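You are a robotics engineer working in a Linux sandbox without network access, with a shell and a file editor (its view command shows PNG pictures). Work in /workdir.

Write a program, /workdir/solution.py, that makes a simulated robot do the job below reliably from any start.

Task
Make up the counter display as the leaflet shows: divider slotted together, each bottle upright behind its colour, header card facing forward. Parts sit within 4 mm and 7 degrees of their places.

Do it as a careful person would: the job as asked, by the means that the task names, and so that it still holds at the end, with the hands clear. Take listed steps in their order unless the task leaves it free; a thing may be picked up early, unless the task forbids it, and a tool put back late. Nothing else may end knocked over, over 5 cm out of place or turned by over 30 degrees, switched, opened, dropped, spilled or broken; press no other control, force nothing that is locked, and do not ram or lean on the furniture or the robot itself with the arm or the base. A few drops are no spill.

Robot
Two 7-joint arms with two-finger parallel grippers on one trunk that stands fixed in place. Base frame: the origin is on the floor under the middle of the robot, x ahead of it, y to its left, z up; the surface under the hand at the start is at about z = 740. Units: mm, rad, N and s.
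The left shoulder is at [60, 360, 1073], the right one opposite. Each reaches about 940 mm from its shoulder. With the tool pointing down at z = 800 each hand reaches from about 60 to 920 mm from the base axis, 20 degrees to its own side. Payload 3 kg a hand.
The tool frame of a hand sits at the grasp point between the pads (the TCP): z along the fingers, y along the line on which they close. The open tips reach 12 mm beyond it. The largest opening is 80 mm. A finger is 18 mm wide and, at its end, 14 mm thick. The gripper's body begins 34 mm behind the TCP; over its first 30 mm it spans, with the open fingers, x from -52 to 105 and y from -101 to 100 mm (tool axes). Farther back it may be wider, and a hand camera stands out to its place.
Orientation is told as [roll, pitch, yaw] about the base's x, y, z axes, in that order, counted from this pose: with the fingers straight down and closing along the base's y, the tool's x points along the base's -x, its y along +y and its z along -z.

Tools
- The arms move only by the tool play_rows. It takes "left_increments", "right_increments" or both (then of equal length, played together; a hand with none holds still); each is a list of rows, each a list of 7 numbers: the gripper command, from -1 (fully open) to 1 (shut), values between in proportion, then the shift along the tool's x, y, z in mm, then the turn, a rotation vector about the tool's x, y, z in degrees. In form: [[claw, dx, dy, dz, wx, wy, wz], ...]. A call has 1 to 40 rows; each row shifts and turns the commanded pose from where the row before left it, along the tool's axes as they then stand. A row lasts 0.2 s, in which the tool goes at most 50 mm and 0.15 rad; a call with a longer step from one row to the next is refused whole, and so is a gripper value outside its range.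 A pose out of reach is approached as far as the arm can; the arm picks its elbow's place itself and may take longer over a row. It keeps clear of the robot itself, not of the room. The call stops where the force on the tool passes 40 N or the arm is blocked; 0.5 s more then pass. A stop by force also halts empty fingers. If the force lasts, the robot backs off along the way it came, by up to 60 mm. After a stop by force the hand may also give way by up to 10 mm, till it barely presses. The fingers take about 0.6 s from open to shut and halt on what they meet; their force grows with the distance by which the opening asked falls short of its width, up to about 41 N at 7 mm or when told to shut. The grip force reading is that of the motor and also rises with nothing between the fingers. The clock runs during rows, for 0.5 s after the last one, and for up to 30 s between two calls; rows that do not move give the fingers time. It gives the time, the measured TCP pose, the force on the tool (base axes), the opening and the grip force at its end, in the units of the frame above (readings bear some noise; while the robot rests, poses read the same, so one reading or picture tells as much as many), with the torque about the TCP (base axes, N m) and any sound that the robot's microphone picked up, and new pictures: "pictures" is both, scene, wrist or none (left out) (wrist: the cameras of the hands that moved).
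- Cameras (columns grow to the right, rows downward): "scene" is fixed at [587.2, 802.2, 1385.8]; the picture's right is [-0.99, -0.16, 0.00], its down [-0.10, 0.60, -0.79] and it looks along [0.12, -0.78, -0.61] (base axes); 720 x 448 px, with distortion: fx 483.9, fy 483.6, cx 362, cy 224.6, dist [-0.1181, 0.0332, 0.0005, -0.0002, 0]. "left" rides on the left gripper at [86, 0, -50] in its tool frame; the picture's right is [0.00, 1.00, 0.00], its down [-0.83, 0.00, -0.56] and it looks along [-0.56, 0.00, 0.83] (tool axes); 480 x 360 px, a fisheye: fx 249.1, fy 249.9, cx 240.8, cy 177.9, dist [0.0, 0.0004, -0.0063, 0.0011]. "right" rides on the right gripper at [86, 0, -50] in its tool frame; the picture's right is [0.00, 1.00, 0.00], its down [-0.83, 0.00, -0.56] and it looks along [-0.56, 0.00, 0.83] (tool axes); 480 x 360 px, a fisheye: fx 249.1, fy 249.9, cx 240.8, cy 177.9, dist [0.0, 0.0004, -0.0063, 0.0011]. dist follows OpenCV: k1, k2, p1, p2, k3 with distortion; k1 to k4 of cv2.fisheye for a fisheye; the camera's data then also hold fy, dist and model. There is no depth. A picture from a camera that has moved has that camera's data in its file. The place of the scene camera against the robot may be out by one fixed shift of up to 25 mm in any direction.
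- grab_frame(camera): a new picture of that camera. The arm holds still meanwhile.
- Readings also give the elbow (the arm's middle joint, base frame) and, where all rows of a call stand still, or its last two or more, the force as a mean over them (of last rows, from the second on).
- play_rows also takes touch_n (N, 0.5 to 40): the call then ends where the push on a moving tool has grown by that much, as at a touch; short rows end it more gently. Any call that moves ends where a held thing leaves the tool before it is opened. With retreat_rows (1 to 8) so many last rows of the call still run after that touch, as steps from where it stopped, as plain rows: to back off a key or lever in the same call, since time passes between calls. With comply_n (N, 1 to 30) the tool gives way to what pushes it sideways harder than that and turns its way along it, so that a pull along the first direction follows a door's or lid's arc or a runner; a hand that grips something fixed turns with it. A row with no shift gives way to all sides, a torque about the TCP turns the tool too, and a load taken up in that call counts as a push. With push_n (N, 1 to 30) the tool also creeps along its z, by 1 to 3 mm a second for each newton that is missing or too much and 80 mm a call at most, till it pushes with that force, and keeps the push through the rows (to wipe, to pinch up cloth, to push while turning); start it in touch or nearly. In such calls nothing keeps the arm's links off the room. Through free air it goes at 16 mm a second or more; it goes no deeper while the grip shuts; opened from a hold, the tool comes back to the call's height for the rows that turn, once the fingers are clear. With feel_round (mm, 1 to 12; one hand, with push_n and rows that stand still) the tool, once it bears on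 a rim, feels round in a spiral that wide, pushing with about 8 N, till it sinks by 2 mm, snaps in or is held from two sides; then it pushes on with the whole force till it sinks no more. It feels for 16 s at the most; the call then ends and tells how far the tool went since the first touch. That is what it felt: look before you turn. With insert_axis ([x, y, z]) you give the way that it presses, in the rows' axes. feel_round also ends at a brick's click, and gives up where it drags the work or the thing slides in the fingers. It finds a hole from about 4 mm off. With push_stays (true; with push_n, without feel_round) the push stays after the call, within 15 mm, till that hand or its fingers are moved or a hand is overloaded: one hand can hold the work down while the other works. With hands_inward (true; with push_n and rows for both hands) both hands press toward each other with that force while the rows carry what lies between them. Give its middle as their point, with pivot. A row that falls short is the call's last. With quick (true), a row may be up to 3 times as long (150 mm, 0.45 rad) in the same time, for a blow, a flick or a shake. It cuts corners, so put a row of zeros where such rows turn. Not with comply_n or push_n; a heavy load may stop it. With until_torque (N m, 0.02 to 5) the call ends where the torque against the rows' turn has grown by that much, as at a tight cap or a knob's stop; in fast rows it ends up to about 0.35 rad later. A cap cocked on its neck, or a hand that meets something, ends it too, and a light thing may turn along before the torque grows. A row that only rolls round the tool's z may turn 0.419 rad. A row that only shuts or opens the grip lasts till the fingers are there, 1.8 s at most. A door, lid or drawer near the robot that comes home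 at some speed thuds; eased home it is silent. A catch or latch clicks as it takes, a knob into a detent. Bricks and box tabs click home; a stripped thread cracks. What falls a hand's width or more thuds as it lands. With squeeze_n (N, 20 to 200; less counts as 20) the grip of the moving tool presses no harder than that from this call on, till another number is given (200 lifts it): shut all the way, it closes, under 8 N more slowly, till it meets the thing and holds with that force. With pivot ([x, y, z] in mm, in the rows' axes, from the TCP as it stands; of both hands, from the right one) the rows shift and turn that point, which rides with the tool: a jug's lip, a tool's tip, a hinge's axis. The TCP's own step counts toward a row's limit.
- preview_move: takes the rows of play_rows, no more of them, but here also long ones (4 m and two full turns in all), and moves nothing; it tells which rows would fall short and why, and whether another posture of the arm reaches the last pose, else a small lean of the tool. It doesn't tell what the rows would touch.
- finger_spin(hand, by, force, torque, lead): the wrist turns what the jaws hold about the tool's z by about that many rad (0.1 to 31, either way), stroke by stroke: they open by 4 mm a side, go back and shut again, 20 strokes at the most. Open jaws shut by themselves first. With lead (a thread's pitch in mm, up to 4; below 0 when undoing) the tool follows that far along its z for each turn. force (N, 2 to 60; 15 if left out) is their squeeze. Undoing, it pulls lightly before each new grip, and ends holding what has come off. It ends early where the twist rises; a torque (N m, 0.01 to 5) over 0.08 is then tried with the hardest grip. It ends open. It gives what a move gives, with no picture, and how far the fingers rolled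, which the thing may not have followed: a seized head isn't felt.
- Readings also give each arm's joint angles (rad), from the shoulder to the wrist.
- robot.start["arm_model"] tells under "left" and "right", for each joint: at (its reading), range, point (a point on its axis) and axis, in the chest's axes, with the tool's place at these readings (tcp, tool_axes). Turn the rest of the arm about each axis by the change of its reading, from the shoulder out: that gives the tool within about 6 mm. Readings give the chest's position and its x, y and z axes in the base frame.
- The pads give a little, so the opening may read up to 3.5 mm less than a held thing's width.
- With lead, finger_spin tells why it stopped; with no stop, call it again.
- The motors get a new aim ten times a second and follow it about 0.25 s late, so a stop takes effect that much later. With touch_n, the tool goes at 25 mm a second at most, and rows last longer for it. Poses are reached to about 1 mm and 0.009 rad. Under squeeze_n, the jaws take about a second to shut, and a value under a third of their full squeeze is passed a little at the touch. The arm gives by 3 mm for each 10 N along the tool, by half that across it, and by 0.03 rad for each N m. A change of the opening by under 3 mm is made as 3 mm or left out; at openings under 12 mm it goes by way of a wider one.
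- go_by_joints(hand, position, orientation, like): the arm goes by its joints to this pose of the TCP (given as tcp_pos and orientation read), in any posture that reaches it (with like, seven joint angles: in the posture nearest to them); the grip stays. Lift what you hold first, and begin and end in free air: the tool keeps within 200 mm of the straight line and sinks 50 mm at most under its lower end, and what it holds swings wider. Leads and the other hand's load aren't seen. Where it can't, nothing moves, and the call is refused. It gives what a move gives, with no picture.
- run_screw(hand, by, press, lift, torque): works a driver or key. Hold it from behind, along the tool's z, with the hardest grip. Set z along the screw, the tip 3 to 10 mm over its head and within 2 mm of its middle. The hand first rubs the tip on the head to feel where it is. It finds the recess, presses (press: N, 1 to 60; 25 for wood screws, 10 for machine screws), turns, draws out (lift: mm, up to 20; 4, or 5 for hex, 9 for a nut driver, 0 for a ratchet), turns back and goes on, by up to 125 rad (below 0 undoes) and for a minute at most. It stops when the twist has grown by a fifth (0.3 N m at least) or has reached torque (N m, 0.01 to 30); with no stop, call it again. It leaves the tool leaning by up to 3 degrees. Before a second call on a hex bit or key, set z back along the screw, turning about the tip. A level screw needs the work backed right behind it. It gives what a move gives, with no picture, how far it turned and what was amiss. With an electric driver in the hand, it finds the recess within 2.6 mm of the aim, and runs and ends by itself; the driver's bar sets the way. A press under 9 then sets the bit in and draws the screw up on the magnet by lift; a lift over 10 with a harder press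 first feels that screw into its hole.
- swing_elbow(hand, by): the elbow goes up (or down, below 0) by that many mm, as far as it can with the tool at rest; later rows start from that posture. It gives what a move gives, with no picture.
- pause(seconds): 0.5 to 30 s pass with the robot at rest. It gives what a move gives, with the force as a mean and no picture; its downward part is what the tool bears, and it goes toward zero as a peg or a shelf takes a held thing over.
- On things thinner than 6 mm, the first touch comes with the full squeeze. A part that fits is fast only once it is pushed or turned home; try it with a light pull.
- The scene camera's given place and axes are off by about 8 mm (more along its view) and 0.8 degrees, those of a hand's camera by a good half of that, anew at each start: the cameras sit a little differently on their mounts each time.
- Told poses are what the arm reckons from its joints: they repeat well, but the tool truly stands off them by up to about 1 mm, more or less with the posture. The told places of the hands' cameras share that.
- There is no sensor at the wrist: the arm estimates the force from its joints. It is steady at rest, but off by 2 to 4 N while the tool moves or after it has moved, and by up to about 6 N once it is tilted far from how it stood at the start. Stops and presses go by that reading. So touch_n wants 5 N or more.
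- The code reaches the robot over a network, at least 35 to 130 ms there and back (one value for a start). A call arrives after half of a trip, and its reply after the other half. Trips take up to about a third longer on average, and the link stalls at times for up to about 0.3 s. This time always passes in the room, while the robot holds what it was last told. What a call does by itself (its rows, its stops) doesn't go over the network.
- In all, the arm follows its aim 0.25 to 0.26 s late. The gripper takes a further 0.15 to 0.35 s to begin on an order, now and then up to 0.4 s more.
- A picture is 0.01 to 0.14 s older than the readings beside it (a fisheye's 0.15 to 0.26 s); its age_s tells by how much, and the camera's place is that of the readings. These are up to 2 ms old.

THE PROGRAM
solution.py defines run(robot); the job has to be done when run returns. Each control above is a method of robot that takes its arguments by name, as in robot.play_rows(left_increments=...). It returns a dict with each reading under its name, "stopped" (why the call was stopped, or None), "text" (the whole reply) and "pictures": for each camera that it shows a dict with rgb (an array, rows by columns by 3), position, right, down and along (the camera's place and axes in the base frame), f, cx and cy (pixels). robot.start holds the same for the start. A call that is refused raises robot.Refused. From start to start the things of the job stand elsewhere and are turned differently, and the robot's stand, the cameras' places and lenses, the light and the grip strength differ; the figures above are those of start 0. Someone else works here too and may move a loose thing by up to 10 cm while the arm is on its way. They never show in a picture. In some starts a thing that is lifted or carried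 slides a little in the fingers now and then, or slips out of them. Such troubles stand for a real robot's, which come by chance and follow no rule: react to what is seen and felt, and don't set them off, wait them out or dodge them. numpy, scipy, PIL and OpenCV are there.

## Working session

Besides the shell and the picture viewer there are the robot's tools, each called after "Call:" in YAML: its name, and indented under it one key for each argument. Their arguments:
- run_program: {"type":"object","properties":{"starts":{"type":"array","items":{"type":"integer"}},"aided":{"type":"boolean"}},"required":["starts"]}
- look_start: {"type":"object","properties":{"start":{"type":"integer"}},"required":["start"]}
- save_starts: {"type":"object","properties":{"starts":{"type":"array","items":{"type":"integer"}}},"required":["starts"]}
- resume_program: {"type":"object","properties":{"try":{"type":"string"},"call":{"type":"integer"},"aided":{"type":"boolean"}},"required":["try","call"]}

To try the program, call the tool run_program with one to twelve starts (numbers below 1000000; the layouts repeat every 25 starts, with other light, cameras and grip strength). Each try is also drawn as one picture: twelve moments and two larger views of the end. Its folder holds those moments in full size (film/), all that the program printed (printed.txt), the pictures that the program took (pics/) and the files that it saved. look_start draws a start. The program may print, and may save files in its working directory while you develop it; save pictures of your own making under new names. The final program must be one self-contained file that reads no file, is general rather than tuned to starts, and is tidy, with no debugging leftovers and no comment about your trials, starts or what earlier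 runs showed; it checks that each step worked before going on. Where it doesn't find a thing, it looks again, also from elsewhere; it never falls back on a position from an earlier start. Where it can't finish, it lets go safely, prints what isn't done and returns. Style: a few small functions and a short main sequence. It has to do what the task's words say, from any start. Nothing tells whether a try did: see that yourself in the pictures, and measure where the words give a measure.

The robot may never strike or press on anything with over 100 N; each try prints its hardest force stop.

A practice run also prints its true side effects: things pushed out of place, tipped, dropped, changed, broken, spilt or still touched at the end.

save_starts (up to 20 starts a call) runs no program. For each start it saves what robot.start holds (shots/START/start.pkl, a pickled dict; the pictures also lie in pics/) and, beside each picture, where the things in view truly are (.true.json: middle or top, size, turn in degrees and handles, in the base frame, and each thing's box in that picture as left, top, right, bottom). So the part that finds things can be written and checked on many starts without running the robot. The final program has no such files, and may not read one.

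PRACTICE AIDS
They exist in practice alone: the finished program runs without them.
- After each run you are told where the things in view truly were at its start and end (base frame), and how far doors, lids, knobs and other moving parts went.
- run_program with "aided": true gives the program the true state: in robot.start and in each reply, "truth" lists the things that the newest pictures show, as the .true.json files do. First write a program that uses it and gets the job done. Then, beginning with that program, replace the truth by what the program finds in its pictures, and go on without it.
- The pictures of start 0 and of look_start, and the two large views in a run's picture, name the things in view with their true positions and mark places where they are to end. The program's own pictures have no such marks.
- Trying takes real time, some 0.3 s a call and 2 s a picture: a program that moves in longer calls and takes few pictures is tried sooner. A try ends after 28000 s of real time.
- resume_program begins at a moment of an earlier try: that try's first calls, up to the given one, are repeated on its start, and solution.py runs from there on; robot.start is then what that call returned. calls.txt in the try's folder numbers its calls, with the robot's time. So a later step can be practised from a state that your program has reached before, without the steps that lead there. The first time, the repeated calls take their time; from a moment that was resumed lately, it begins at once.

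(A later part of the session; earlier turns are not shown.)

```bash
cd /workdir; sed -n 325,465p src/p7_job.py
```

```text
def turn_header(arm, scene):
    """Turns the held header top up: stood on the table, it is gripped anew by a corner for each quarter turn."""
    quarters, side = quarter_turns(arm, scene)
    hands = [pose(75 * side, 0, 160, pitch=45 * side), pose(-75 * side, 0, 160, pitch=-45 * side), GRIPS[HEADER]]
    place = open_spot(arm, scene, hands, range(-160, 180, 30))[0]
    for count in range(quarters, -1, -1):
        width, height = (170, 177) if count % 2 else (177, 170)
        standing = place @ pose(z=height / 2, pitch=90 * side * count) @ pose(z=-85)
        if count == quarters:
            reach(arm, scene, pose(z=95) @ arm.holding(standing))
        arm.go(*(pose(z=z) @ arm.holding(standing) for z in (95, 20)), step=20)
        arm.move(pose(z=-15) @ arm.holding(standing), step=3, touch_n=7)
        corner = place @ pose(side * (width / 2 - 15), 0, height - 15)
        grips = (corner, corner @ pose(pitch=45 * side)) if count else (place @ GRIPS[HEADER],)
        shift_grip(arm, standing, pose(*arm.aim[:3, 3], yaw=heading(place)), *grips)
        arm.go(pose(z=95 if count else 10) @ arm.aim, step=20)


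def lookout(arm, place):
    """A hand pose near the held card's place from which the camera sees both the card and the whole box beside it."""
    beside = -np.copysign(75, arm.mount[0, 3])
    offsets = {LONG: [(-55, beside, 196)], SHORT: [(-55, 0, 126)],
               HEADER: [(0, 40, 125), (-60, 40, 125), (-60, 0, 125)]}
    return arm.within_reach(min((arm.holding(place @ pose(*offset)) for offset in offsets[arm.load]), key=arm.strain))


def way_in(shape, slot):
    """A card's way into the box as (x, y, z, pitch) of its leading lower corner, counted from where that ends.

    That corner dips in first and finds its wall. A short strip straddles the long one, which stands at the x given
    as slot, and rocks it upright onto the midline before it slides into its notch. The header finds the box's
    raised back.
    """
    if shape is LONG:
        return [(-5, 0, 54, 4), (-5, 0, 39, 4), (5.5, 0, 39, 4), (5.5, 0, 39, 0), (4.5, 0, 33, 0), (4, 0, 3, 0)]
    if shape is SHORT:
        return [(slot, 9, 61, 4), (slot, 9, 50, 4), (-2.5, 9, 48, 4), (-2.5, 9, 43, 4), (3.5, 9, 43, 4),
                (3.5, 9, 43, 0), (2.5, 9, 32, 0), (2, 9, 30.3, 2.3), (3, 9, 33.7, -2.3), (2.5, 9, 32, 0),
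                (2.5, 0, 32, 0), (2.5, 0, 3, 0)]
    return [(-4.5, -2.5, 64, 2), (-4.5, -2.5, 49, 2), (-4.5, 3.5, 49, 2), (-4.5, 3, 42, 2), (3.5, 2.5, 42, 2),
            (3, 2.5, 42, 0), (1.5, 1, 35, 0), (1, 0.5, 3, 0)]


def find_notch(arm, scene, view, local):
    """How far the long strip's notch lies off, as x and y of the short strip at this pose in the box."""
    expected, blockers = scene.box.place @ PLACES['long strip'], scene.things(but='long strip') + arm.carried()
    place, quality = fit(view, LONG, search_edges(view, LONG, expected, {Y: 4.5}, blockers), ON_TABLE, blockers)
    log('long', numbers(inverse(expected) @ place), quality)  #D
    if quality < 0.4 and len(scene.box.parts) == 1:
        del scene.box.parts['long strip']
        raise Setback("the long strip doesn't stand")
    offset = inverse(scene.box.place @ local) @ place @ inverse(PLACES['long strip']) @ local
    return offset[:2, 3].clip((-5, -1.5), (5, 1.5))


def height_over(arm, place):
    return (inverse(place) @ arm.pose @ arm.in_hand)[2, 3]


def work_home(arm, place, above_floor):
    """Lowers a card that is well inside the box to the floor. Where it jams, it is eased off and moved to and fro."""
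    for _ in range(4):
        if arm.is_at(above_floor) or arm.move(above_floor, step=5, touch_n=7):
            arm.move(pose(z=-9) @ above_floor, step=1.5, touch_n=5)
        log('seated', numbers(inverse(place) @ arm.pose @ arm.in_hand))  #D
        if height_over(arm, place) < 2.5:
            break
        eased = at_height(above_floor, arm.pose[2, 3] + 1.5)
        wiggle = (0, 0), (2.5, 0), (-2.5, 0), (0, 0), (0, 1.5), (0, -1.5), (0, 0)
        arm.go(*(eased @ pose(x, y) for x, y in wiggle), step=1)


def lower_card(arm, place, slot):
    """Lowers the held card into the box, with a halt at each bend of its way. Tells whether it came down to the floor.

    A short strip leads with the corner that tilts the long one least, goes on to rock that upright if it binds,
    and leaves it upright if it has to come out again.
    """
    end = -1 if slot > 0.5 else np.sign(GRIPS[arm.load][0, 3])
    corner = pose(end * arm.load.half_length)
    way = [arm.holding(place @ corner @ pose(end * x, y, z, pitch=end * pitch) @ inverse(corner))
           for x, y, z, pitch in way_in(arm.load, end * slot)]
    arm.go(at_height(way[0], arm.aim[2, 3]), step=15)
    if arm.move(pose(z=10) @ way[0], step=15, touch_n=7):
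        arm.move(*np.repeat(way, 3, 0)[2:-2], step=5, touch_n=11 if arm.load is HEADER else 7)
    log('entered', numbers(inverse(place) @ arm.pose @ arm.in_hand))  #D
    if arm.load is SHORT and 30 < height_over(arm, place) < 42:
        for hand in way[-5:]:
            arm.move(hand, step=5, touch_n=7)
    if height_over(arm, place) < 40:
        work_home(arm, place, way[-1])
    elif arm.load is SHORT and height_over(arm, place) < 53 and not is_upright(inverse(way[-1]) @ arm.pose):
        arm.go(way[1], step=2)
    return height_over(arm, place) < 4


def across_strip(arm):
    """How the brightness changes across the long strip's top between the fingers, in steps of 0.1 mm."""
    view, offsets = arm.look(), np.arange(-80, 81) / 10
    pixels = view.project(apply(arm.pose @ arm.in_hand, grid(np.arange(-24, 40, 2), offsets, [58])))
    return np.gradient(sample(view.smooth, pixels.reshape(-1, len(offsets), 2)).mean((0, 2)))


def stand_free(arm):
    """Lets the long strip come to rest between barely open fingers, until it is seen to stay upright."""
    upright = across_strip(arm)
    for _ in range(4):
        arm.open(0)
        arm.open(4)
        arm.robot.pause(seconds=2)
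        arm.open(8)
        shifts = [np.correlate(across_strip(arm), upright, 'same').argmax() - len(upright) // 2 for _ in range(3)]
        log('tilt', shifts)  #D
        if np.abs(shifts).max() < 12 and np.ptp(shifts) < 6:
            return


def insert_card(arm, scene, name):
    """Lowers the held card into its place. If it has slid or is blocked, it is gripped afresh for another try."""
    box, shape, is_wary = scene.box, CARDS[name], True
    local = easiest(arm, scene, shape, card_places(name))
    for aside in (0, 0, 0, 1, -1, 0, 1, -1):
        view = confirm(arm, scene, box, lookout(arm, box.place @ local))
        has_corner = shape is not LONG and finds_corner(arm, view)
        looks_right = has_corner if shape is HEADER else is_held_deep(arm, view)
        log('looks right', looks_right)  #D
        if looks_right or not is_wary:
            slot, notch = find_notch(arm, scene, view, local) if shape is SHORT else (0, aside * (shape is HEADER))
            box.parts[name] = local
            if lower_card(arm, box.place @ local @ pose(aside, notch), slot):
                if shape is LONG:
                    stand_free(arm)
                return let_go(arm, 16, 35)
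            del box.parts[name]
            arm.rise(arm.aim[2, 3] + 65, step=4)
        is_wary = grip_afresh(arm, scene) or looks_right
    raise Unfinished(f"the {name} doesn't go in")
```

```bash
cd /workdir; cat src/p6_find.py
```

```text
# ---------------------------------------------------------------- finding things

def over(arm, place, height, turn=0):
    """A pose from which the arm's camera looks down on this place."""
    return arm.within_reach(pose(*place[:2, 3], height, yaw=heading(place) + turn))


def locate(view, shape, place, blockers, free=ON_TABLE):
    """Fits a yellow or brown thing that stands near this pose. Gives the pose and how well its outline matches."""
    place = search_edges(view, shape, place, {X: 14, Y: 14, YAW: 4}, blockers, by_colour=True)
    place, quality = fit(view, shape, place, free, blockers, by_colour=True)
    return fit(view, shape, place, free, blockers)[0], quality


def reach(arm, scene, hand):
    """Takes the hand to this pose, keeping what it carries low over the table."""
    if arm.load and not arm.is_near(hand):
        arm.other.park()
        arm.go(*low_way(arm, scene, hand), hand, step=25)
    else:
        arm.travel(hand)


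def look_round(arm, *holders):
    """Views that cover the arm's half of the table, and the ground close round these holders."""
    views, turn = [], next(arm.glances)
    hands = [pose(x, y * arm.outward, 1080, yaw=turn) for x, y in ((480, 330), (720, 330), (720, 100), (480, 100))]
    hands += [over(arm, facing(arm, holder.place), 1060, turn + side) for holder in holders for side in (90, -90)]
    arm.get_ready(80)
    for hand in hands:
        arm.travel(hand)
        views.append(arm.look())
    return views


def whole_table(scene, views):
    return Plan(views, *scene.bounds, 5)


def erase(views, things):
    for view, thing in itertools.product(views, things):
        view.erase(*thing)


def list_bottles(scene, views, yaws=()):
    """Notes the loose bottles that these views show, the clearest of each colour."""
    scene.bottles = []
    for colour, place in whole_table(scene, views).bottles(yaws, scene.misses):
        distances = np.linalg.norm(scene.fixtures[:, :2] - apply(place, (0, 0, 57))[:2], axis=1)
        is_fixture = (distances < (12 if is_upright(place) else 40)).any()
        if scene.missing(colour) and not is_fixture:
            scene.bottles.append(Bottle(colour, place))


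def survey(left, right, scene):
    """Finds the stand, the box and the bottles, and calibrates both cameras on the box."""
    views = {arm: look_round(arm) for arm in (left, right)}
    all_views = views[left] + views[right]
    for holder in (scene.stand, scene.box):
        holder.place, score = whole_table(scene, all_views).best(holder.pattern, np.arange(-180, 180, 4))
        log(holder.name, numbers(holder.place), score)  #D
        if score < 0.5:
            raise Setback(f'the {holder.name} is not in sight')
        erase(all_views, holder.things())
    list_bottles(scene, all_views)
    first, second = (calibrate_camera(arm, scene, views[arm]) for arm in (right, left))
    if abs(heading(inverse(first) @ second)) > 90:
        raise Setback("the box's front can't be told from its back")
    list_bottles(scene, all_views)
    if len(scene.bottles) < 2:
        raise Setback('the bottles are not in sight')
    map_table(scene, all_views, views[left] + views[right])
    search(left, scene, scene.stand)
    scene.box.home, scene.stand.home = scene.box.place, scene.stand.place
    scene.bounds = scene.spots[0] - 130, scene.spots[-1] + 130


def map_table(scene, high_views, views):
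    """Notes the table's edges, the fixtures, the spots for putting things down, and where unneeded bottles belong."""
    places = np.array([place[:2, 3] for _, place in scene.things()])
    (front, right), (back, left) = places.min(0), places.max(0)
    scene.edge, scene.end = table_corner(views, front, left)
    log('edge', scene.edge, scene.end)  #D
    fixtures = whole_table(scene, high_views).fixtures()
    is_off_box = BOX_ROOM.depth(apply(inverse(scene.box.place), fixtures)) < -25
    scene.fixtures = fixtures[(fixtures[:, 0] > front + 100) & is_off_box]
    scene.spots = grid(np.arange(min(front, scene.edge + 80), back, 15), np.arange(right - 190, scene.end - 70, 15))
    scene.homes = {bottle.colour: bottle.place for bottle in scene.bottles if bottle.colour not in COLOURS}


def sight_box(views, box, blockers):
    """Fits the box in view after view, each time from what the earlier ones have shown.

    Gives the summed quality of the sightings, the camera's mounting error, the box's pose and the misfit.
    """
    mount, misfit, sightings, qualities = np.eye(4), np.inf, {}, {}
    for view in views * 2:
        view.camera = view.told @ mount
        seen, qualities[view] = locate(view, BOX, box, blockers, range(6))
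        points = view.outline(BOX, seen, blockers)[0][::4]
        sightings.pop(view, None)
        if qualities[view] > 0.8 and len(points) > 60:
            sightings[view] = view, points, view.project(apply(seen, points))
            mount, box, misfit = calibrate(list(sightings.values()), box)
    log('sight', np.array(list(qualities.values())), len(sightings))  #D
    return sum(qualities[view] for view in sightings), mount, box, misfit


def calibrate_camera(arm, scene, views):
    """Adds views of the box from four sides to learn how the camera sits. Gives the box's pose, the right way round."""
    box, near_views = scene.box, []
    blockers = scene.things(but=box)
    for turn, side, height in ((100, 35, 890), (35, -35, 1040), (-35, 35, 890), (-100, -35, 1040)):
        hand = arm.within_reach(facing(arm, box.place) @ pose(z=height - TABLE, yaw=turn * arm.outward) @ pose(y=side))
        if crowding(HAND_ROOM, hand, cloud(blockers)) > 0:
            hand[2, 3] = 940
        arm.travel(hand)
        near_views.append(arm.look())
    views[:0] = sorted(near_views, key=lambda view: -view.told[2, 3])
    quality, mount, place, misfit = max((sight_box(views, box.place @ pose(yaw=turn), blockers) for turn in (0, 180)),
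                                        key=lambda result: result[0])
    log('mount', numbers(mount), 'box', numbers(place), quality, misfit)  #D
    if quality < 4 or misfit > 1:
        raise Setback(f"the {arm.side} camera's pictures of the box don't agree")
    arm.mount, box.place = mount, place
    for view in views:
        view.camera = view.told @ mount
    return place


def measure(arm, scene, holder, view, place):
    """Where the view shows the box or the stand near this pose, and how sure that is."""
    holder.place, before = place, holder.place
    blockers = scene.things(but=holder) + arm.carried()
    holder.place = before
    place, _ = locate(view, holder.shape, place, blockers)
    return place, agreement(view, holder.shape, place, blockers)


def search(arm, scene, holder):
    """Looks from high up for the box or the stand, round where it was, till one view is sure or three agree."""
    views, places, (x, y, _, _, _, yaw) = [], [], numbers(holder.place)
    others = [thing for other in (scene.box, scene.stand) if other is not holder for thing in other.things()]
    for turn in (0, 50, -50, 100, -100):
        arm.travel(over(arm, facing(arm, holder.place), 1060, turn))
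        views.append(arm.look())
        views[-1].blockers += arm.carried()
        erase(views[-1:], others)
        patch = Plan(views, (x - 260, y - 260), (x + 260, y + 260), 4)
        guesses = holder.place, patch.best(holder.pattern, yaw + np.arange(-45, 46, 3))[0]
        place, sureness = best(measure(arm, scene, holder, views[-1], guess) for guess in guesses)
        log('search', holder.name, numbers(place)[[0, 1, 5]], sureness)  #D
        places += [place] * (sureness > 0.35)
        if sureness > 0.65 or sum(apart(place, each) < 2 for each in places) > 2:
            holder.place = place
            return
    raise Setback(f'the {holder.name} is not in sight')


def confirm(arm, scene, holder, hand):
    """Goes to this hand pose and measures the box or the stand from there. Gives the view."""
    for doubt in (0.55, 0):
        reach(arm, scene, hand)
        view, expected = arm.look(), holder.place
        place, sureness = measure(arm, scene, holder, view, expected)
        log('confirm', holder.name, numbers(place)[[0, 1, 5]], 'moved', numbers(inverse(expected) @ place)[[0, 1, 5]], sureness)  #D
        if sureness >= doubt and apart(place, expected) < 7:
            holder.place = place
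            return view
        search(arm, scene, holder)
        if apart(holder.place, expected) > 5:
            break
    raise Setback(f'the {holder.name} is not where it was')


def find_card(arm, scene, holder, name, local, spot, turn, spans, least=0.45):
    """Looks for a card at this pose in the box or the stand, from above a spot in its frame, and takes note of it."""
    shape = CARDS[name]
    arm.get_ready(80)
    for glance in (0, 20, -20):
        hand = over(arm, holder.place @ local @ spot, 1030 if shape is HEADER else 940, turn + glance)
        view, expected = confirm(arm, scene, holder, hand), holder.place @ local
        blockers = scene.things(but=name)
        guess = search_edges(view, shape, expected, spans, blockers)
        place, quality = fit(view, shape, guess, sorted({Y, *spans}), blockers)
        log('find_card', name, numbers(inverse(holder.place) @ place), quality)  #D
        if quality > least:
            if abs((inverse(expected) @ place)[0, 3]) < 2.5:
                place = shifted(place, [X], -(inverse(expected) @ place)[0, 3])
            holder.parts[name] = inverse(holder.place) @ place
            return True
    holder.parts.pop(name, None)
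    return False


def is_in_slot(arm, scene, name):
    """Looks whether a card stands in its slot, into which it may also have dropped back."""
    stand, spot = scene.stand, pose(-20 if name == 'header' else 10, -15)
    span, least = (8, 0.45) if name in stand.parts else (22, 0.6)
    scene.slots[name] = stand.parts.get(name, scene.slots[name])
    return find_card(arm, scene, stand, name, scene.slots[name], spot, 45, {X: span, ROLL: 3}, least)


def look_for_card(arm, scene, shape, middle):
    """Looks at a place from all round, first from high up and then from nearer. Gives a card's pose and its score."""
    glance = next(arm.glances)
    arm.get_ready(80)
    for height, radius in ((1080, 240), (1000 if shape is HEADER else 960, 60)):
        views, above = [], facing(arm, at_height(middle, height))
        for turn in range(-140, 141, 70):
            arm.travel(arm.within_reach(above @ pose(yaw=turn + glance - 45) @ pose(-70)))
            views.append(arm.look())
        erase(views, [thing for thing in scene.things() if thing[0] in (STAND, SHORT, LONG)])
        middle, score = CardSearch(views, shape).around(middle[:3, 3], radius)
        log('fallen', numbers(middle), score)  #D
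    return middle @ pose(z=-shape.height / 2), score


def find_fallen(arm, scene, shape):
    """Looks for a dropped card where a card was last held, then where others were let go. Gives pose and score."""
    found = []
    for spot in (arm.last_held, *scene.drops[::-1]):
        found.append(look_for_card(arm, scene, shape, spot))
        if found[-1][1] > 0.9:
            break
    return best(found)


def has_fallen_in(arm, scene):
    """Looks whether a strip lies or leans in the box while nothing stands there."""
    box = scene.box
    if box.parts:
        return False
    view = confirm(arm, scene, box, over(arm, facing(arm, box.place), 960))
    floor = apply(box.place, grid(np.arange(-80, 81, 4), np.arange(-42, 36, 3), [6]))
    log('brown floor', view.share('brown', floor[view.sees(floor, box.things())]))  #D
    return view.share('brown', floor[view.sees(floor, box.things())]) > 0.15


def measure_flat(arm, scene, name, place):
    """Measures a strip that lies flat near this pose. Gives it as a thing of its own, with its top toward -y."""
    shape = CARDS[name]
    corners = zip(apply(FLAT, shape.low), apply(FLAT, shape.high))
    strip = Holder(name, Blocks(*(np.transpose(pair).ravel() for pair in corners)), flat_pattern(shape))
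    strip.place = laid_flat(place)
    view = confirm(arm, scene, strip, over(arm, facing(arm, strip.place), 900))
    log('sides', [fit(view, strip.shape, strip.place @ pose(yaw=turn), ON_TABLE, scene.things())[1] for turn in (0, 180)])  #D
    strip.place, _ = best(fit(view, strip.shape, strip.place @ pose(yaw=turn), ON_TABLE, scene.things())
                          for turn in (0, 180))
    return strip


def read_labels(arms, scene):
    """The colours on the box's front, from its -x end."""
    patches = [grid(x + np.arange(-12, 13, 3), [-51.5], np.arange(33, 42, 2)) for x in COLUMNS]
    hues = [np.empty((0, 2))] * len(patches)
    for turn in (0, 35, -35, 60, -60):
        hand = scene.box.place @ pose(y=-50, yaw=90 + turn) @ pose(-60, 0, 200)
        arm = min(arms, key=lambda arm: arm.strain(hand))
        view = confirm(arm, scene, scene.box, arm.within_reach(hand))
        for index, patch in enumerate(patches):
            points = apply(scene.box.place, patch)
            points = points[view.sees(points, scene.things())]
            if len(points):
                hues[index] = np.r_[hues[index], hue_of(sample(view.smooth, view.project(points)[None])[0])]
        if min(map(len, hues)) > 15:
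            seen = [np.median(each, axis=0) for each in hues]
            log('labels', np.array(seen).ravel() * 100)  #D
            return min(itertools.permutations(COLOURS),
                       key=lambda order: np.square(np.subtract(seen, [HUES[colour] for colour in order])).sum())
    raise Unfinished("the colours on the box can't be read")


def find_bottles(arm, scene):
    """Looks over the table anew for the loose bottles, with the other hand's camera too if one is missing."""
    views = []
    for each in (arm,) if arm.other.load else (arm, arm.other):
        views += look_round(each, scene.box)
        erase(views, scene.box.things() + scene.stand.things())
        list_bottles(scene, views, range(0, 360, 10))
        if not any(map(scene.missing, (*COLOURS, *scene.homes))):
            break


def measure_standing(view, colour, place, blockers, span):
    """Where the view shows a bottle upright near this pose, and how well it matches (0 if the colour is another)."""
    for share in (1, 0.3):
        place = search_edges(view, BOTTLE, place, {X: share * span, Y: share * span}, blockers)
    place, quality = fit(view, BOTTLE, place, (X, Y), blockers)
    log('  bottle', colour, place[:2, 3], quality, view.share(colour, apply(place, ring(10, 88))))  #D
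    return place, quality * (view.share(colour, apply(place, ring(10, 88))) > 0.6)


def spot_bottle(view, colour, near, blockers):
    """Where the view shows a bottle round this place, upright or lying, and how well its edges and colours match."""
    erase([view], blockers)
    patch, spans = Plan([view], near[:2, 3] - 130, near[:2, 3] + 130, 2), {Y: 4, Z: 10, ROLL: 4}
    standing, first_score = patch.best(standing_pattern(colour), [0])
    standing, first = measure_standing(view, colour, standing, blockers, 8)
    lying, second_score = patch.best(lying_pattern(colour), np.arange(0, 360, 4))
    lying, second = fit(view, BOTTLE, search_edges(view, BOTTLE, lying @ LYING, spans, blockers), list(spans), blockers)
    log('  spot', colour, 'up', standing[:2, 3], first_score, first, 'lying', apply(lying, (0, 0, 57))[:2], second_score, second)  #D
    return best([(standing, first + first_score), (lying, second + second_score)])


def measure_bottle(arm, scene, bottle):
    """Measures a loose bottle from where the hand is."""
    view, blockers = arm.look(), scene.things(but=bottle)
    if is_upright(bottle.place):
        place, quality = measure_standing(view, bottle.colour, bottle.place, blockers, 14)
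        if quality > 0.42:
            bottle.place = place
            return
    place, quality = spot_bottle(view, bottle.colour, bottle.middle(), blockers)
    if quality < 1.52:
        scene.misses.append(bottle.place)
        find_bottles(arm, scene)
        raise Setback(f'a {bottle.colour} bottle is not where it was')
    bottle.place = place


def find_bottle(arm, scene, bottle):
    arm.get_ready(48)
    arm.travel(over(arm, facing(arm, bottle.middle()), 930, 30 * (len(scene.misses) % 2)))
    measure_bottle(arm, scene, bottle)


def is_filled(arm, scene, cell):
    """Looks whether a bottle of the right colour stands in this cell, and takes note of it."""
    box = scene.box
    local = box.parts.setdefault(cell, easiest(arm, scene, BOTTLE, cell_places(*cell)))
    arm.open(48)
    for height in (45, 100):
        view = confirm(arm, scene, box, box.place @ local @ GRIPS[BOTTLE] @ pose(z=height))
        place, quality = measure_standing(view, scene.labels[cell[1]], box.place @ local, scene.things(but=cell), 4)
        if quality > 0.35 and apart(place, box.place @ local) < 5:
            return True
    del box.parts[cell]
    return False
```

```bash
cd /workdir; cat src/p4_arm.py src/p2_shapes.py; cat rp.py inj inject.txt
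```

```text
# ---------------------------------------------------------------- moving

UPPER_ARM, FOREARM = 327, 393


class Unfinished(Exception):
    """A step that could not be done."""


class Setback(Exception):
    """Something that calls for another attempt at a step."""


class Arm:
    """One arm with its gripper, its camera and what it holds."""

    def __init__(self, robot, side):
        self.robot, self.side, self.other = robot, side, None
        self.outward = 1 if side == 'left' else -1
        self.shoulder = np.array([60, 360 * self.outward, 1073])
        self.aside = pose(400, 500 * self.outward, 1060)
        self.mount, self.gains = np.eye(4), white_balance(robot.start['pictures'][side]['rgb'])
        self.claw = -1.0
        self.load = self.in_hand = None
        self.glances = itertools.cycle((0, 30, -30))
        self.read(robot.start)
        self.aim = self.last_held = self.pose

    def read(self, reply):
        self.pose = pose(*reply[self.side + '_tcp_pos'], *np.degrees(reply[self.side + '_orientation']))
        self.gap = reply[self.side + '_finger_gap']
        was_stopped = bool(reply.get('stopped')) and 'left the tool' not in reply['stopped']
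        self.is_blocked = was_stopped or np.linalg.norm(reply[self.side + '_ft_force']) > 15

    def bearing(self, hands):
        return np.degrees(np.arctan2(hands[..., 1, 3] - self.shoulder[1], hands[..., 0, 3] - self.shoulder[0]))

    def twist(self, hands):
        """How far the wrist is turned from the middle of its range at these hand poses."""
        return wrap(heading(hands) - self.bearing(hands) + 45 * self.outward)

    def wrist(self, hands):
        """Where the forearm ends at these hand poses: behind the hand and off its axis, toward the shoulder."""
        axis = hands[..., :3, 2]
        to_shoulder = self.shoulder - hands[..., :3, 3]
        radial = to_shoulder - (to_shoulder * axis).sum(-1, keepdims=True) * axis
        return hands[..., :3, 3] + 207 * axis + 88 * radial / np.linalg.norm(radial, axis=-1, keepdims=True)

    def bend(self, hands):
        """How far the hand points inward of the forearm at these poses, with the elbow on top."""
        x, y, z = np.moveaxis(self.wrist(hands) - self.shoulder, -1, 0)
        level, direct = np.hypot(x, y), np.sqrt(x * x + y * y + z * z)
        at_wrist = np.arccos(np.minimum((direct ** 2 + FOREARM ** 2 - UPPER_ARM ** 2) / (2 * direct * FOREARM), 1))
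        lean = np.arctan2(-(hands[..., 0, 2] * x + hands[..., 1, 2] * y) / level, hands[..., 2, 2])
        return 78 + np.degrees(np.arctan2(z, level) - at_wrist - lean)

    def strain(self, hands, margin=0):
        """How far these hand poses lie beyond the arm's comfortable reach, twist and bend (0 where they don't)."""
        stretch = np.linalg.norm(self.wrist(hands) - self.shoulder, axis=-1)
        excesses = stretch + margin - 700, np.abs(self.twist(hands)) - 155, -28 - self.bend(hands)
        return np.maximum(excesses, 0).sum(0)

    def within_reach(self, hand):
        """The nearest pose to this one that the arm takes comfortably."""
        hand = hand.copy()
        for _ in range(150):
            twist = self.twist(hand)
            hand[:3, :3] = pose(yaw=np.clip(twist, -154, 154) - twist)[:3, :3] @ hand[:3, :3]
            if np.linalg.norm(self.wrist(hand) - self.shoulder) <= 700:
                break
            hand[:2, 3] += (self.shoulder[:2] - hand[:2, 3]) * 0.004
        return hand

    def way(self, start, end, step):
        """Poses from start to end, with the wrist turning the way round that its range allows."""
        def parts(hand):
            lean = Rotation.from_matrix((hand @ pose(yaw=-heading(hand)))[:3, :3]).as_rotvec(degrees=True)
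            return np.r_[hand[:3, 3], lean[:2], self.twist(hand) + self.bearing(hand) - 45 * self.outward]

        def whole(x, y, z, about_x, about_y, yaw):
            lean = Rotation.from_rotvec([about_x, about_y, 0], degrees=True).as_matrix()
            hand = pose(x, y, z, yaw=yaw)
            hand[:3, :3] = lean @ hand[:3, :3]
            return hand

        first, last = parts(start), parts(end)
        count = max(np.linalg.norm((last - first)[:3]) / step, np.abs(last - first)[3:].sum() / min(8, step / 2), 1)
        return [whole(*each) for each in np.linspace(first, last, int(np.ceil(count)) + 1)[1:]]

    def is_at(self, hand):
        return np.abs(numbers(inverse(hand) @ self.pose) * (1, 1, 1, 3, 3, 3)).max() < 3.5

    def move(self, *targets, step=40, **options):
        """Moves through the targets in straight lines. Tells whether it got there without a stop."""
        path = [self.aim]
        for target in targets:
            path += self.way(path[-1], target, step)
        for first in range(0, len(path) - 1, 40):
            piece, rows = path[first:first + 41], []
            for before, after in zip(piece, piece[1:]):
                change = inverse(before) @ after
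                turn = Rotation.from_matrix(change[:3, :3]).as_rotvec(degrees=True)
                rows.append([self.claw, *(np.r_[change[:3, 3], turn] * (-1, 1, -1, -1, 1, -1)).tolist()])
            reply = self.robot.play_rows(**{self.side + '_increments': rows}, **options)
            self.read(reply)
            error = numbers(inverse(piece[-1]) @ self.pose)
            astray = bool(reply['stopped']) or not self.is_at(piece[-1])
            self.aim = self.pose if astray else piece[-1] @ pose(*0.25 * error)
            log(' ', self.side[0], numbers(piece[-1]), 'e', error, 'g', self.gap, 'F', reply[self.side + '_ft_force'], reply['stopped'] or ('ASTRAY' if astray else ''))  #D
            if self.load:
                self.last_held = self.other.last_held = self.pose
            if self.load and self.claw == 1 and self.gap < 0.8:
                self.load = None
                raise Setback(f'something slipped out of the {self.side} hand')
            if astray:
                return False
        return True

    def go(self, *targets, step=40):
        """A move through free air, which has to arrive."""
        if not self.move(*targets, step=step):
            nearest = np.argmin([apart(target, self.pose) for target in targets])
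            if self.is_blocked or not self.move(*targets[nearest:], step=step):
                raise Setback(f'the {self.side} arm is held up')

    def open(self, gap, **options):
        if self.claw != 1 - gap / 40:
            self.claw = 1 - gap / 40
            self.move(self.aim, **options)

    def rise(self, height, step=40):
        if self.aim[2, 3] < height - 2:
            self.go(self.within_reach(at_height(self.aim, height)), step=step)

    def get_ready(self, gap):
        """Opens the empty hand so far, once it is above everything on the table."""
        self.rise(990)
        self.open(gap)

    def is_near(self, target):
        """Whether the target lies just about straight above or below the hand."""
        offset = np.abs(target - self.aim)
        return offset[:2, 3].max() < 8 and offset[:3, :3].max() < 0.1

    def swing(self, hand):
        """Goes by the joints to a pose high over the table, so that the elbow comes back to its place on top."""
        posture = -self.outward * self.bearing(hand), 20, 0, 105, 0, 70, self.outward * self.twist(hand) - 45
        with contextlib.suppress(self.robot.Refused):
            self.read(self.robot.go_by_joints(hand=self.side, position=hand[:3, 3].tolist(),
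                                              orientation=np.radians(numbers(hand)[3:]).tolist(),
                                              like=np.radians(posture).tolist()))
            self.aim = self.pose
        log(' ', self.side[0], 'swing', numbers(hand), 'e', numbers(inverse(hand) @ self.pose), '' if self.is_at(hand) else 'MISSED')  #D
        if not self.is_at(hand):
            self.go(hand)

    def travel(self, target):
        """Goes up, over everything on the table, and down to the target, with the other arm out of the way."""
        if target is not self.aside:
            self.other.park()
        height, step = 1035 if self.load is HEADER else 990, 30 if self.load else 40
        above = self.within_reach(at_height(target, max(height, target[2, 3])))
        if not self.is_near(target):
            self.rise(height, step)
            if self.load:
                self.go(above, step=step)
            else:
                self.swing(above)
        if not self.is_at(target):
            self.go(target, step=step)

    def park(self):
        if apart(self.pose, self.aside) > 10:
            self.travel(self.aside)

    def look(self):
        self.robot.pause(seconds=0.5)
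        picture = self.robot.grab_frame(camera=self.side)['pictures'][self.side]
        return View(picture, self.mount, self.gains, [(hand_in_view(self.gap), self.pose)])

    def carried(self):
        return [(self.load, self.pose @ self.in_hand)] if self.load else []

    def holding(self, place):
        """The hand pose at which the load has this pose."""
        return place @ inverse(self.in_hand)


# ---------------------------------------------------------------- the things and the hand

BOX = Blocks((-92.5, 92.5, -50.5, 50.5, 0, 4), (-92.5, 92.5, -50.5, -47.5, 0, 50), (-92.5, 92.5, 40.5, 43.5, 0, 50),
             (-92.5, -89.5, -50.5, 50.5, 0, 50), (89.5, 92.5, -50.5, 50.5, 0, 50), (-89.5, 89.5, 47.5, 50.5, 0, 62))
FLOOR, MIDLINE, PITCH_OF_CELLS, POCKET = 4.0, -3.5, 45.3, 45.5
COLUMNS = PITCH_OF_CELLS * np.array([-1.5, -0.5, 0.5, 1.5])
ROWS = MIDLINE + 22.75, MIDLINE - 22.75

SLOTS = -110, -55, 0, 55, 110
STAND = Blocks((-30, 30, -130, 130, 0, 8),
               *((-30, 30, y + side * 1.8, y + side * 9.5, 8, 24) for y in SLOTS for side in (-1, 1)))
SHORT = Blocks((-43, 43, -1.5, 1.5, 29, 58), (-43, -2, -1.5, 1.5, 0, 58), (2, 43, -1.5, 1.5, 0, 58))
LONG = Blocks((-88.5, 88.5, -1.5, 1.5, 0, 29),
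              *((x0, x1, -1.5, 1.5, 0, 58) for x0, x1 in ((-88.5, -47.3), (-43.3, -2), (2, 43.3), (47.3, 88.5))))
HEADER = Blocks((-88.5, 88.5, -1.5, 1.5, 0, 170))
BOTTLE = Lathe([(18, 0), (20, 3), (20, 71), (18.5, 77), (14.4, 81.5), (14.4, 97), (5.8, 97.1), (2.3, 114)],
               [(19.5, 2.5), (20.2, 20.7), (20.2, 56.7), (14.4, 97), (5.8, 97.2), (2.3, 114)])
COLOURS = 'pink', 'white', 'orange', 'blue'
BOTTLE_COLOURS = *COLOURS, 'purple'

# Where each part stands in the stand, where it belongs in the box, and where the hand holds it.
# Cards are held deep between the fingers, so that they aren't lost if they slide.
CARDS = {'short strip 1': SHORT, 'short strip 2': SHORT, 'short strip 3': SHORT, 'long strip': LONG, 'header': HEADER}
PLACES = {'long strip': pose(0, MIDLINE, FLOOR), 'header': pose(0, POCKET, FLOOR),
          'short strip 1': pose(0, MIDLINE, FLOOR, yaw=90),
          'short strip 2': pose(-PITCH_OF_CELLS, MIDLINE, FLOOR, yaw=90),
          'short strip 3': pose(PITCH_OF_CELLS, MIDLINE, FLOOR, yaw=90)}
GRIPS = {SHORT: pose(21, 0, 32), LONG: pose(56, 0, 32), HEADER: pose(-40, 0, 143), BOTTLE: pose(0, 0, 93.5)}
NOZZLE_GRIP = pose(0, 0, 110)

# A bottle on its side and a strip laid flat, in a frame on the table under their middle.
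LYING, FLAT = pose(-57, 0, 20, pitch=90), pose(0, 29, 1.5, roll=90)

# The header stands too close behind the long strip for the hand. Slid aside, it rests with one corner on the table.
HEADER_ASIDE = pose(-30, SLOTS[4], 8, pitch=-3.3) @ pose(-50)

# Where the box is gripped to be slid or tipped, by a wall, and where the stand is, by the ribs of a slot.
WALL_GRIPS = [pose(x, y, z, yaw=yaw + turn) for turn in (0, 180) for x, y, z, yaw in (
    *((x, -49, 47, 0) for x in COLUMNS[[1, 2, 0, 3]]), *((x, y, 47, 90) for x in (-91, 91) for y in ROWS),
    *((x, 49, 63, 0) for x in COLUMNS))]
TIPPING_GRIPS = [pose(x, y, 44, yaw=yaw) for y, yaw in zip(ROWS, (-90, 90)) for x in (-91, 91)]
RIB_GRIPS = [pose(0, y, 32.5, yaw=turn) for turn in (0, 180) for y in sorted(SLOTS, key=abs)]

# The room that a hand needs on its way down, and the room that the box and the stand need while they are slid.
HAND_ROOM = Blocks((-32, 32, -112, 112, 31, 400), (-44, 44, -112, 112, 42, 400), (0, 63, -34, 34, 42, 400),
                   (-116, 0, -31, 31, 30, 400), (-19, 19, -48, 48, -14, 400))
BOX_ROOM = Blocks((-104, 104, -62, 62, -200, 400))
STAND_ROOM = Blocks((-52, 52, -140, 140, -200, 400), (-180, 0, 98, 122, -200, 400))

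# The room that a load needs on its way, also if it slides between the fingers and a card swings down.
LOAD_ROOMS = {SHORT: Blocks((-75, 75, -18, 18, -62, 70)), LONG: Blocks((-115, 125, -18, 18, -136, 70)),
              HEADER: Blocks((-175, 130, -18, 18, -69, 180)), BOTTLE: Blocks((-44, 44, -34, 34, -20, 120)),
              BOX: Blocks((-104, 104, -62, 62, -60, 70))}


def hand_in_view(gap):
    """What a hand's own camera sees of it at this opening: the palm and the fingers."""
    half = gap / 2
    fingers = [(-width, width, side * half, side * (half + thick), low, high) for side in (-1, 1)
               for width, thick, low, high in ((10, 16, -12, 8), (11, 22, 8, 16), (12, 30, 16, 34))]
    return Blocks((-20, 20, -101, 101, 34, 105), *fingers)


@functools.cache
def close_room(gap, inner):
    """The least room that a hand needs at this opening, but for a space of the inner width between its fingers."""
    fingers = [(-width, width, side * inner / 2, side * (gap / 2 + thick), low, 34) for side in (-1, 1)
               for width, thick, low in ((11, 16, -13), (13, 23, 8), (14, 31, 16))]
    return Blocks((-30, 30, -104, 104, 32, 250), (-42, 42, -104, 104, 44, 250), (-112, 58, -31, 31, 32, 250), *fingers)


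def border(half_length, half_width, height):
    return np.r_[grid(np.arange(-half_length, half_length + 1, 8), [-half_width, half_width], [height]),
                 grid([-half_length, half_length], np.arange(-half_width, half_width + 1, 8), [height])]


# Colour patterns: (colour, weight, points at one height). A point is 'clear' if any view shows the table through it.
BOX_PATTERN = [*(('yellow', 0.5, grid(np.arange(-84, 85, 8), np.arange(-42, 43, 7), [z])) for z in (5, 45)),
               *(('yellow', -0.5, border(104, 62, z)) for z in (5, 45))]
STAND_PATTERN = [('brown', 0.25, grid(np.arange(-24, 25, 8), np.arange(-124, 101, 8), [5])),
                 ('clear', 0.25, border(46, 146, 0)), ('brown', -0.15, border(42, 142, 5)),
                 ('brown', 0.1, grid(np.arange(-36, 37, 8), SLOTS[:3], [55])),
                 ('brown', -0.25, grid(np.arange(-36, 37, 8), SLOTS[:3], [130])),
                 ('brown', 0.08, grid(np.arange(-80, 81, 8), SLOTS[3:4], [55])),
                 ('yellow', 0.25, grid(np.arange(-80, 81, 8), SLOTS[4:], [75])),
                 ('white', 0.08, grid(np.arange(-80, 81, 8), SLOTS[4:], [160]))]


def standing_pattern(colour):
    return [(colour, 0.5, ring(13, 66)), (colour, 0.4, ring(9, 88)), ('white', 0.1, ring(2, 104)),
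            ('table', -0.5, ring(10, 6)), ('clear', -0.3, ring(7, 76)), (colour, -0.3, ring(30, 66, 24)),
            ('clear', 0.2, ring(32, 0, 24)), ('clear', 0.4, ring(30, 66, 24))]


def lying_pattern(colour):
    def stripe(start, end):
        return grid(np.arange(start, end, 5), [-7, 0, 7], [26])

    def sides(margin):
        heights = np.r_[3, 9, 15, np.arange(33, 115 if margin > 0 else 97, 4)]
        radii = np.interp(heights, *BOTTLE.profile.T[::-1]) + margin
        return np.c_[np.tile(heights - 57, 2), np.r_[radii, -radii], np.full(2 * len(heights), 20)]

    around = np.r_[sides(7), grid([-67], np.arange(-16, 17, 4), [20])]
    return [(colour, 0.25, stripe(-52, -41)), ('white', 0.2, stripe(-22, -6)), (colour, 0.5, stripe(6, 37)),
            ('table', -0.6, sides(-4)), ('clear', -0.2, sides(-9)), (colour, -0.3, around), ('clear', 0.55, around)]


def flat_pattern(strip):
    face = grid(np.arange(6 - strip.half_length, strip.half_length - 5, 6), np.arange(-24, 25, 6), [3])
    around = border(strip.half_length + 10, 39, 0)
    return [('brown', 0.5, face), ('clear', 0.3, around), ('brown', -0.3, around)]


"""offline replay helpers"""
import sys,glob,pickle,types,numpy as np,cv2
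from mont import mont
def module(src=None):
    src=src or ''.join(open(f).read() for f in sorted(glob.glob('/workdir/'+__import__('os').environ.get('SRC','src')+'/p*.py')))+open('/workdir/harness.txt').read()+'_REPLAY=None\n'
    m=types.ModuleType('sol'); exec(compile(src,'sol','exec'),m.__dict__); return m
M=module()
globals().update({k:v for k,v in M.__dict__.items() if not k.startswith('__')})
def rundir(r): return sorted(glob.glob(f'/workdir/runs/{r}*'))[0]
_c={}
def rec(r):
    if r not in _c: _c.clear(); _c[r]=pickle.load(open(rundir(r)+'/rec.pkl','rb'))
    return _c[r]
def mounts(r):
    out=[]
    for l in open(rundir(r)+'/log.txt'):
        if ' mount [' in l: out.append(pose(*map(float,l.split('[')[1].split(']')[0].split())))
    return dict(zip(('right','left'),out))
def hand(r,n,side):
    for c in rec(r)['calls'][:n][::-1]:
        if side+'_tcp_pos' in c[2]: return pose(*c[2][side+'_tcp_pos'],*np.degrees(c[2][side+'_orientation'])),c[2][side+'_finger_gap']
_g={}
def gains(r,side):
    if (r,side) not in _g: _g[r,side]=white_balance(M._unpack(rec(r)['start'])['pictures'][side]['rgb'])
    return _g[r,side]
def view(r,n):
    """view of call n (1-based, a grab_frame)"""
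    c=rec(r)['calls'][n-1]; assert c[0]=='grab_frame',c[0]
    side=c[1]['camera']; H,g=hand(r,n,side)
    v=View(M._unpack(c[2])['pictures'][side],mounts(r).get(side,np.eye(4)),gains(r,side),[(hand_in_view(g),H)]); v.hand=H; v.gap=g; v.truth=c[2].get('truth'); v.side=side; v.n=n
    return v
def frames(r,a=0,b=9999): return [i+1 for i,c in enumerate(rec(r)['calls']) if c[0]=='grab_frame' and a<=i+1<=b]
def overlay(v,items,scale=3,crop=True,blockers=(),pad=15,draw=True):
    im=cv2.resize(v.rgb.clip(0,255).astype(np.uint8),None,fx=scale,fy=scale,interpolation=cv2.INTER_CUBIC); al=[]
    for k,(sh,pl) in enumerate(items):
        p,_=v.outline(sh,pl,blockers)
        if not len(p): continue
        uv=(v.project(apply(pl,p))+0.5)*scale-0.5; al.append(uv)
        if draw:
          for u in uv: cv2.circle(im,(int(u[0]*16),int(u[1]*16)),16,[(255,0,0),(0,255,255),(255,0,255)][k%3],-1,cv2.LINE_AA,4)
    if crop and al:
        al=np.concatenate(al); a=np.maximum(al.min(0)-pad*scale,0).astype(int); b=(al.max(0)+pad*scale).astype(int); im=im[a[1]:b[1],a[0]:b[0]]
    return im
def show(r,ns,cols=3,scale=1,crop=None):
    ims=[view(r,n).rgb.clip(0,255).astype(np.uint8) for n in ns]
    if crop: ims=[im[crop[1]:crop[3],crop[0]:crop[2]] for im in ims]
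    mont(ims,cols,scale,True,'/workdir/v/a.png',ns)
def truth(r,n,key):
    return [(t['name'],t['centre'],t['yaw'],t['tilt']) for t in rec(r)['calls'][n-1][2].get('truth') or [] if key in t['name']]
if __name__=='__main__':
    a=sys.argv; ns=[int(x) for x in a[2].split(',')] if '-' not in a[2] else frames(a[1],*map(int,a[2].split('-')))
    show(a[1],ns,int(a[3]) if len(a)>3 else 3,float(a[4]) if len(a)>4 else 1,list(map(int,a[5].split(','))) if len(a)>5 else None)
def state(r,n):
    """(left,right,scene) of the run's own program after n calls, recast into the current code's classes"""
    src=open(rundir(r)+'/solution.py').read(); m=module(src); old=rec(r); got={}
    f=m.make_up_display
    def g(l,rr,sc): got['s']=l,rr,sc; f(l,rr,sc)
    m.make_up_display=g; m._REC=m._Recorder(None,old,n)
    try: m._run(m._REC)
    except m._End: pass
    l,rr,o=got['s']; sc=Scene()
    for a,b in((sc.box,o.box),(sc.stand,o.stand)): a.place,a.home,a.settled,a.parts=b.place,b.home,b.settled,b.parts
    sc.bottles=[Bottle(b.colour,b.place) for b in o.bottles]; sc.labels,sc.spots,sc.fixtures=o.labels,o.spots,o.fixtures
    return sc

def live(r,n):
    """(module,left,right,scene) of the current sources replayed over run r for n calls; cached"""
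    import os
    f=f'/workdir/lv_{r}_{n}.pk'
    if not os.path.exists(f):
        m=module(open(rundir(r)+'/solution.py').read()); got={}; fn=m.make_up_display
        def g(*a): got['s']=a; fn(*a)
        m.make_up_display=g; m._REC=m._Recorder(None,rec(r),n); m.print=lambda *a:None
        try: m._run(m._REC)
        except m._End: pass
        l,rr,o=got['s']; nm={id(getattr(m,k)):k for k in ('SHORT','LONG','HEADER','BOTTLE')}
        arms=[{**{k:getattr(a,k) for k in ('side','outward','shoulder','aside','mount','gains','claw','in_hand','pose','gap','aim','last_held')},'load':nm.get(id(a.load))} for a in (l,rr)]
        hs=[{k:getattr(h,k) for k in ('place','home','settled','parts','shifted')} for h in (o.box,o.stand)]
        pickle.dump((arms,hs,[(b.colour,b.place) for b in o.bottles],{k:getattr(o,k) for k in ('slots','misses','handled','homes','labels','spots','fixtures','bounds','edge','end')}),open(f,'wb'))
    arms,hs,bs,rest=pickle.load(open(f,'rb')); out=[]
    for d in arms:
        a=Arm.__new__(Arm); a.__dict__.update(d); a.load=getattr(M,d['load']) if d['load'] else None; out.append(a)
    out[0].other,out[1].other=out[1],out[0]; sc=Scene(); sc.__dict__.update(rest); sc.box.__dict__.update(hs[0]); sc.stand.__dict__.update(hs[1]); sc.bottles=[Bottle(*b) for b in bs]
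    return out[0],out[1],sc
def planview(sc,extra=()):
    im=np.full((700,1300,3),255,np.uint8); f=lambda p:(int(650-p[1]),int(1050-p[0]))
    for p in sc.obstacles(): cv2.circle(im,f(p),1,(0,0,255) if p[2]>785 else (0,160,0),-1)
    cv2.line(im,f((sc.edge,sc.end)),f((sc.edge,-650)),(0,0,0)); cv2.line(im,f((sc.edge,sc.end)),f((1100,sc.end)),(0,0,0))
    for p,c in extra: cv2.circle(im,f(p),3,c,-1)
    return im
#!/bin/bash
# inj RUN N "python overrides" harness files...
d=$(ls -d /workdir/runs/$1* | head -1); n=$2; o=$3; shift 3
(cat inject.txt "$@"; echo "_FROM = ('$d', $n)"; echo -e "$o") > xx.txt
X=xx.txt python build.py $(basename $d) $n && echo $(basename $d) $n
# take over the state of an earlier run's own program at a call (practice only)
import types as _types
def _inject(left, right, scene, path, n):
    m = _types.ModuleType('old'); exec(compile(open(path + '/solution.py').read(), 'old', 'exec'), m.__dict__)
    old, got, f = _pickle.load(open(path + '/rec.pkl', 'rb')), {}, m.make_up_display
    def g(*a): got['s'] = a; f(*a)
    m.make_up_display = g; m._REC = m._Recorder(None, old, n)
    m.print = lambda *a: None
    try: m._run(m._REC)
    except m._End: pass
    shapes = {id(getattr(m, k)): globals()[k] for k in ('SHORT', 'LONG', 'HEADER', 'BOTTLE')}
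    for new, was in zip((left, right), got['s']):
        for k in ('mount', 'gains', 'claw', 'in_hand', 'pose', 'gap', 'aim'): setattr(new, k, getattr(was, k))
        new.last_held = getattr(was, 'last_held', got['s'][0].pose); new.load = shapes.get(id(was.load))
    o = got['s'][2]
    for a, b in ((scene.box, o.box), (scene.stand, o.stand)): a.place, a.home, a.settled, a.parts, a.shifted = b.place, b.home, b.settled, b.parts, b.shifted
    scene.bottles = [Bottle(b.colour, b.place) for b in o.bottles]
    for k in ('slots', 'misses', 'handled', 'homes', 'labels', 'spots', 'fixtures', 'bounds'): setattr(scene, k, getattr(o, k))
    left_y = max(o.stand.home[1, 3], (o.stand.home @ pose(0, 110))[1, 3], (o.stand.home @ pose(0, -110))[1, 3])
    scene.edge, scene.end = table_corner([View(_unpack(c[2])['pictures'][a.side], a.mount, a.gains, []) for c in old['calls'][:60] for a in (left, right) if c[0] == 'grab_frame' and c[1]['camera'] == a.side], scene.spots[0, 0], left_y); log('edge', scene.edge, scene.end)
    scene.spots = grid(np.unique(scene.spots[:, 0]), np.arange(scene.spots[0, 1], scene.end - 70, 15))
    _REC.calls[:] = old['calls'][:n]
def make_up_display(left, right, scene):
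    _inject(left, right, scene, *_FROM); _AFTER(left, right, scene)
    for name in ('long strip', 'short strip 1', 'short strip 2', 'short strip 3'):
        if name not in scene.box.parts: persist(put_card, left, scene, name)
    for row in range(len(ROWS)):
        if any((row, c) not in scene.box.parts for c in range(4)): fill_row(right, scene, row)
    persist(put_card, left, scene, 'header')
_AFTER = lambda *a: None
```

```bash
cd /workdir; ls runs/079_start331 runs/079_start331/film; sed -n '495,560p' runs/079_start331/calls.txt | cut -c1-170; cat runs/079_start331/printed.txt | tail -5
```

```text
runs/079_start331:
calls.txt
film
film.png
pics
printed.txt
solution.py

runs/079_start331/film:
00_0s.png
01_41s.png
02_74s.png
03_120s.png
04_169s.png
05_214s.png
06_301s.png
07_377s.png
08_531s.png
09_740s.png
10_820s.png
11_956s.png
495 783.5 s go_by_joints
496 784.5 s play_rows
497 785.6 s pause
498 785.7 s grab_frame
499 786.9 s play_rows
500 788.0 s pause
501 788.1 s grab_frame
502 789.0 s play_rows
503 791.4 s play_rows
504 793.1 s play_rows
505 794.1 s play_rows
506 795.2 s pause
507 795.3 s grab_frame
508 798.2 s play_rows
509 799.2 s play_rows
510 800.6 s play_rows
511 803.7 s go_by_joints
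512 804.8 s pause
513 804.9 s grab_frame
514 807.2 s go_by_joints
515 808.3 s pause
516 808.4 s grab_frame
517 810.5 s go_by_joints
518 811.6 s pause
519 811.7 s grab_frame
520 814.8 s go_by_joints
521 815.9 s pause
522 816.0 s grab_frame
523 819.7 s go_by_joints
524 820.9 s pause
525 821.0 s grab_frame
526 825.9 s go_by_joints
527 827.0 s pause
528 827.1 s grab_frame
529 831.0 s play_rows
530 833.8 s go_by_joints
531 834.8 s play_rows
532 835.9 s pause
533 836.0 s grab_frame
534 838.0 s play_rows
535 839.0 s play_rows
536 840.1 s pause
537 840.2 s grab_frame
538 842.1 s play_rows
539 843.3 s play_rows
540 844.4 s pause
541 844.5 s grab_frame
542 846.5 s play_rows
543 847.5 s play_rows
544 848.7 s pause
545 848.8 s grab_frame
546 850.7 s play_rows
547 851.5 s go_by_joints
548 852.5 s play_rows
549 853.6 s pause
550 853.7 s grab_frame
551 855.7 s play_rows
552 856.7 s play_rows
553 857.9 s pause
554 858.0 s grab_frame
555 859.8 s play_rows
556 860.7 s go_by_joints
557 861.8 s play_rows
558 862.9 s pause
559 863.0 s grab_frame
560 864.9 s play_rows
Stopped: a orange bottle is out of reach or leaves the hand no room.
Not in the display: the header, 3 of the bottles.
```

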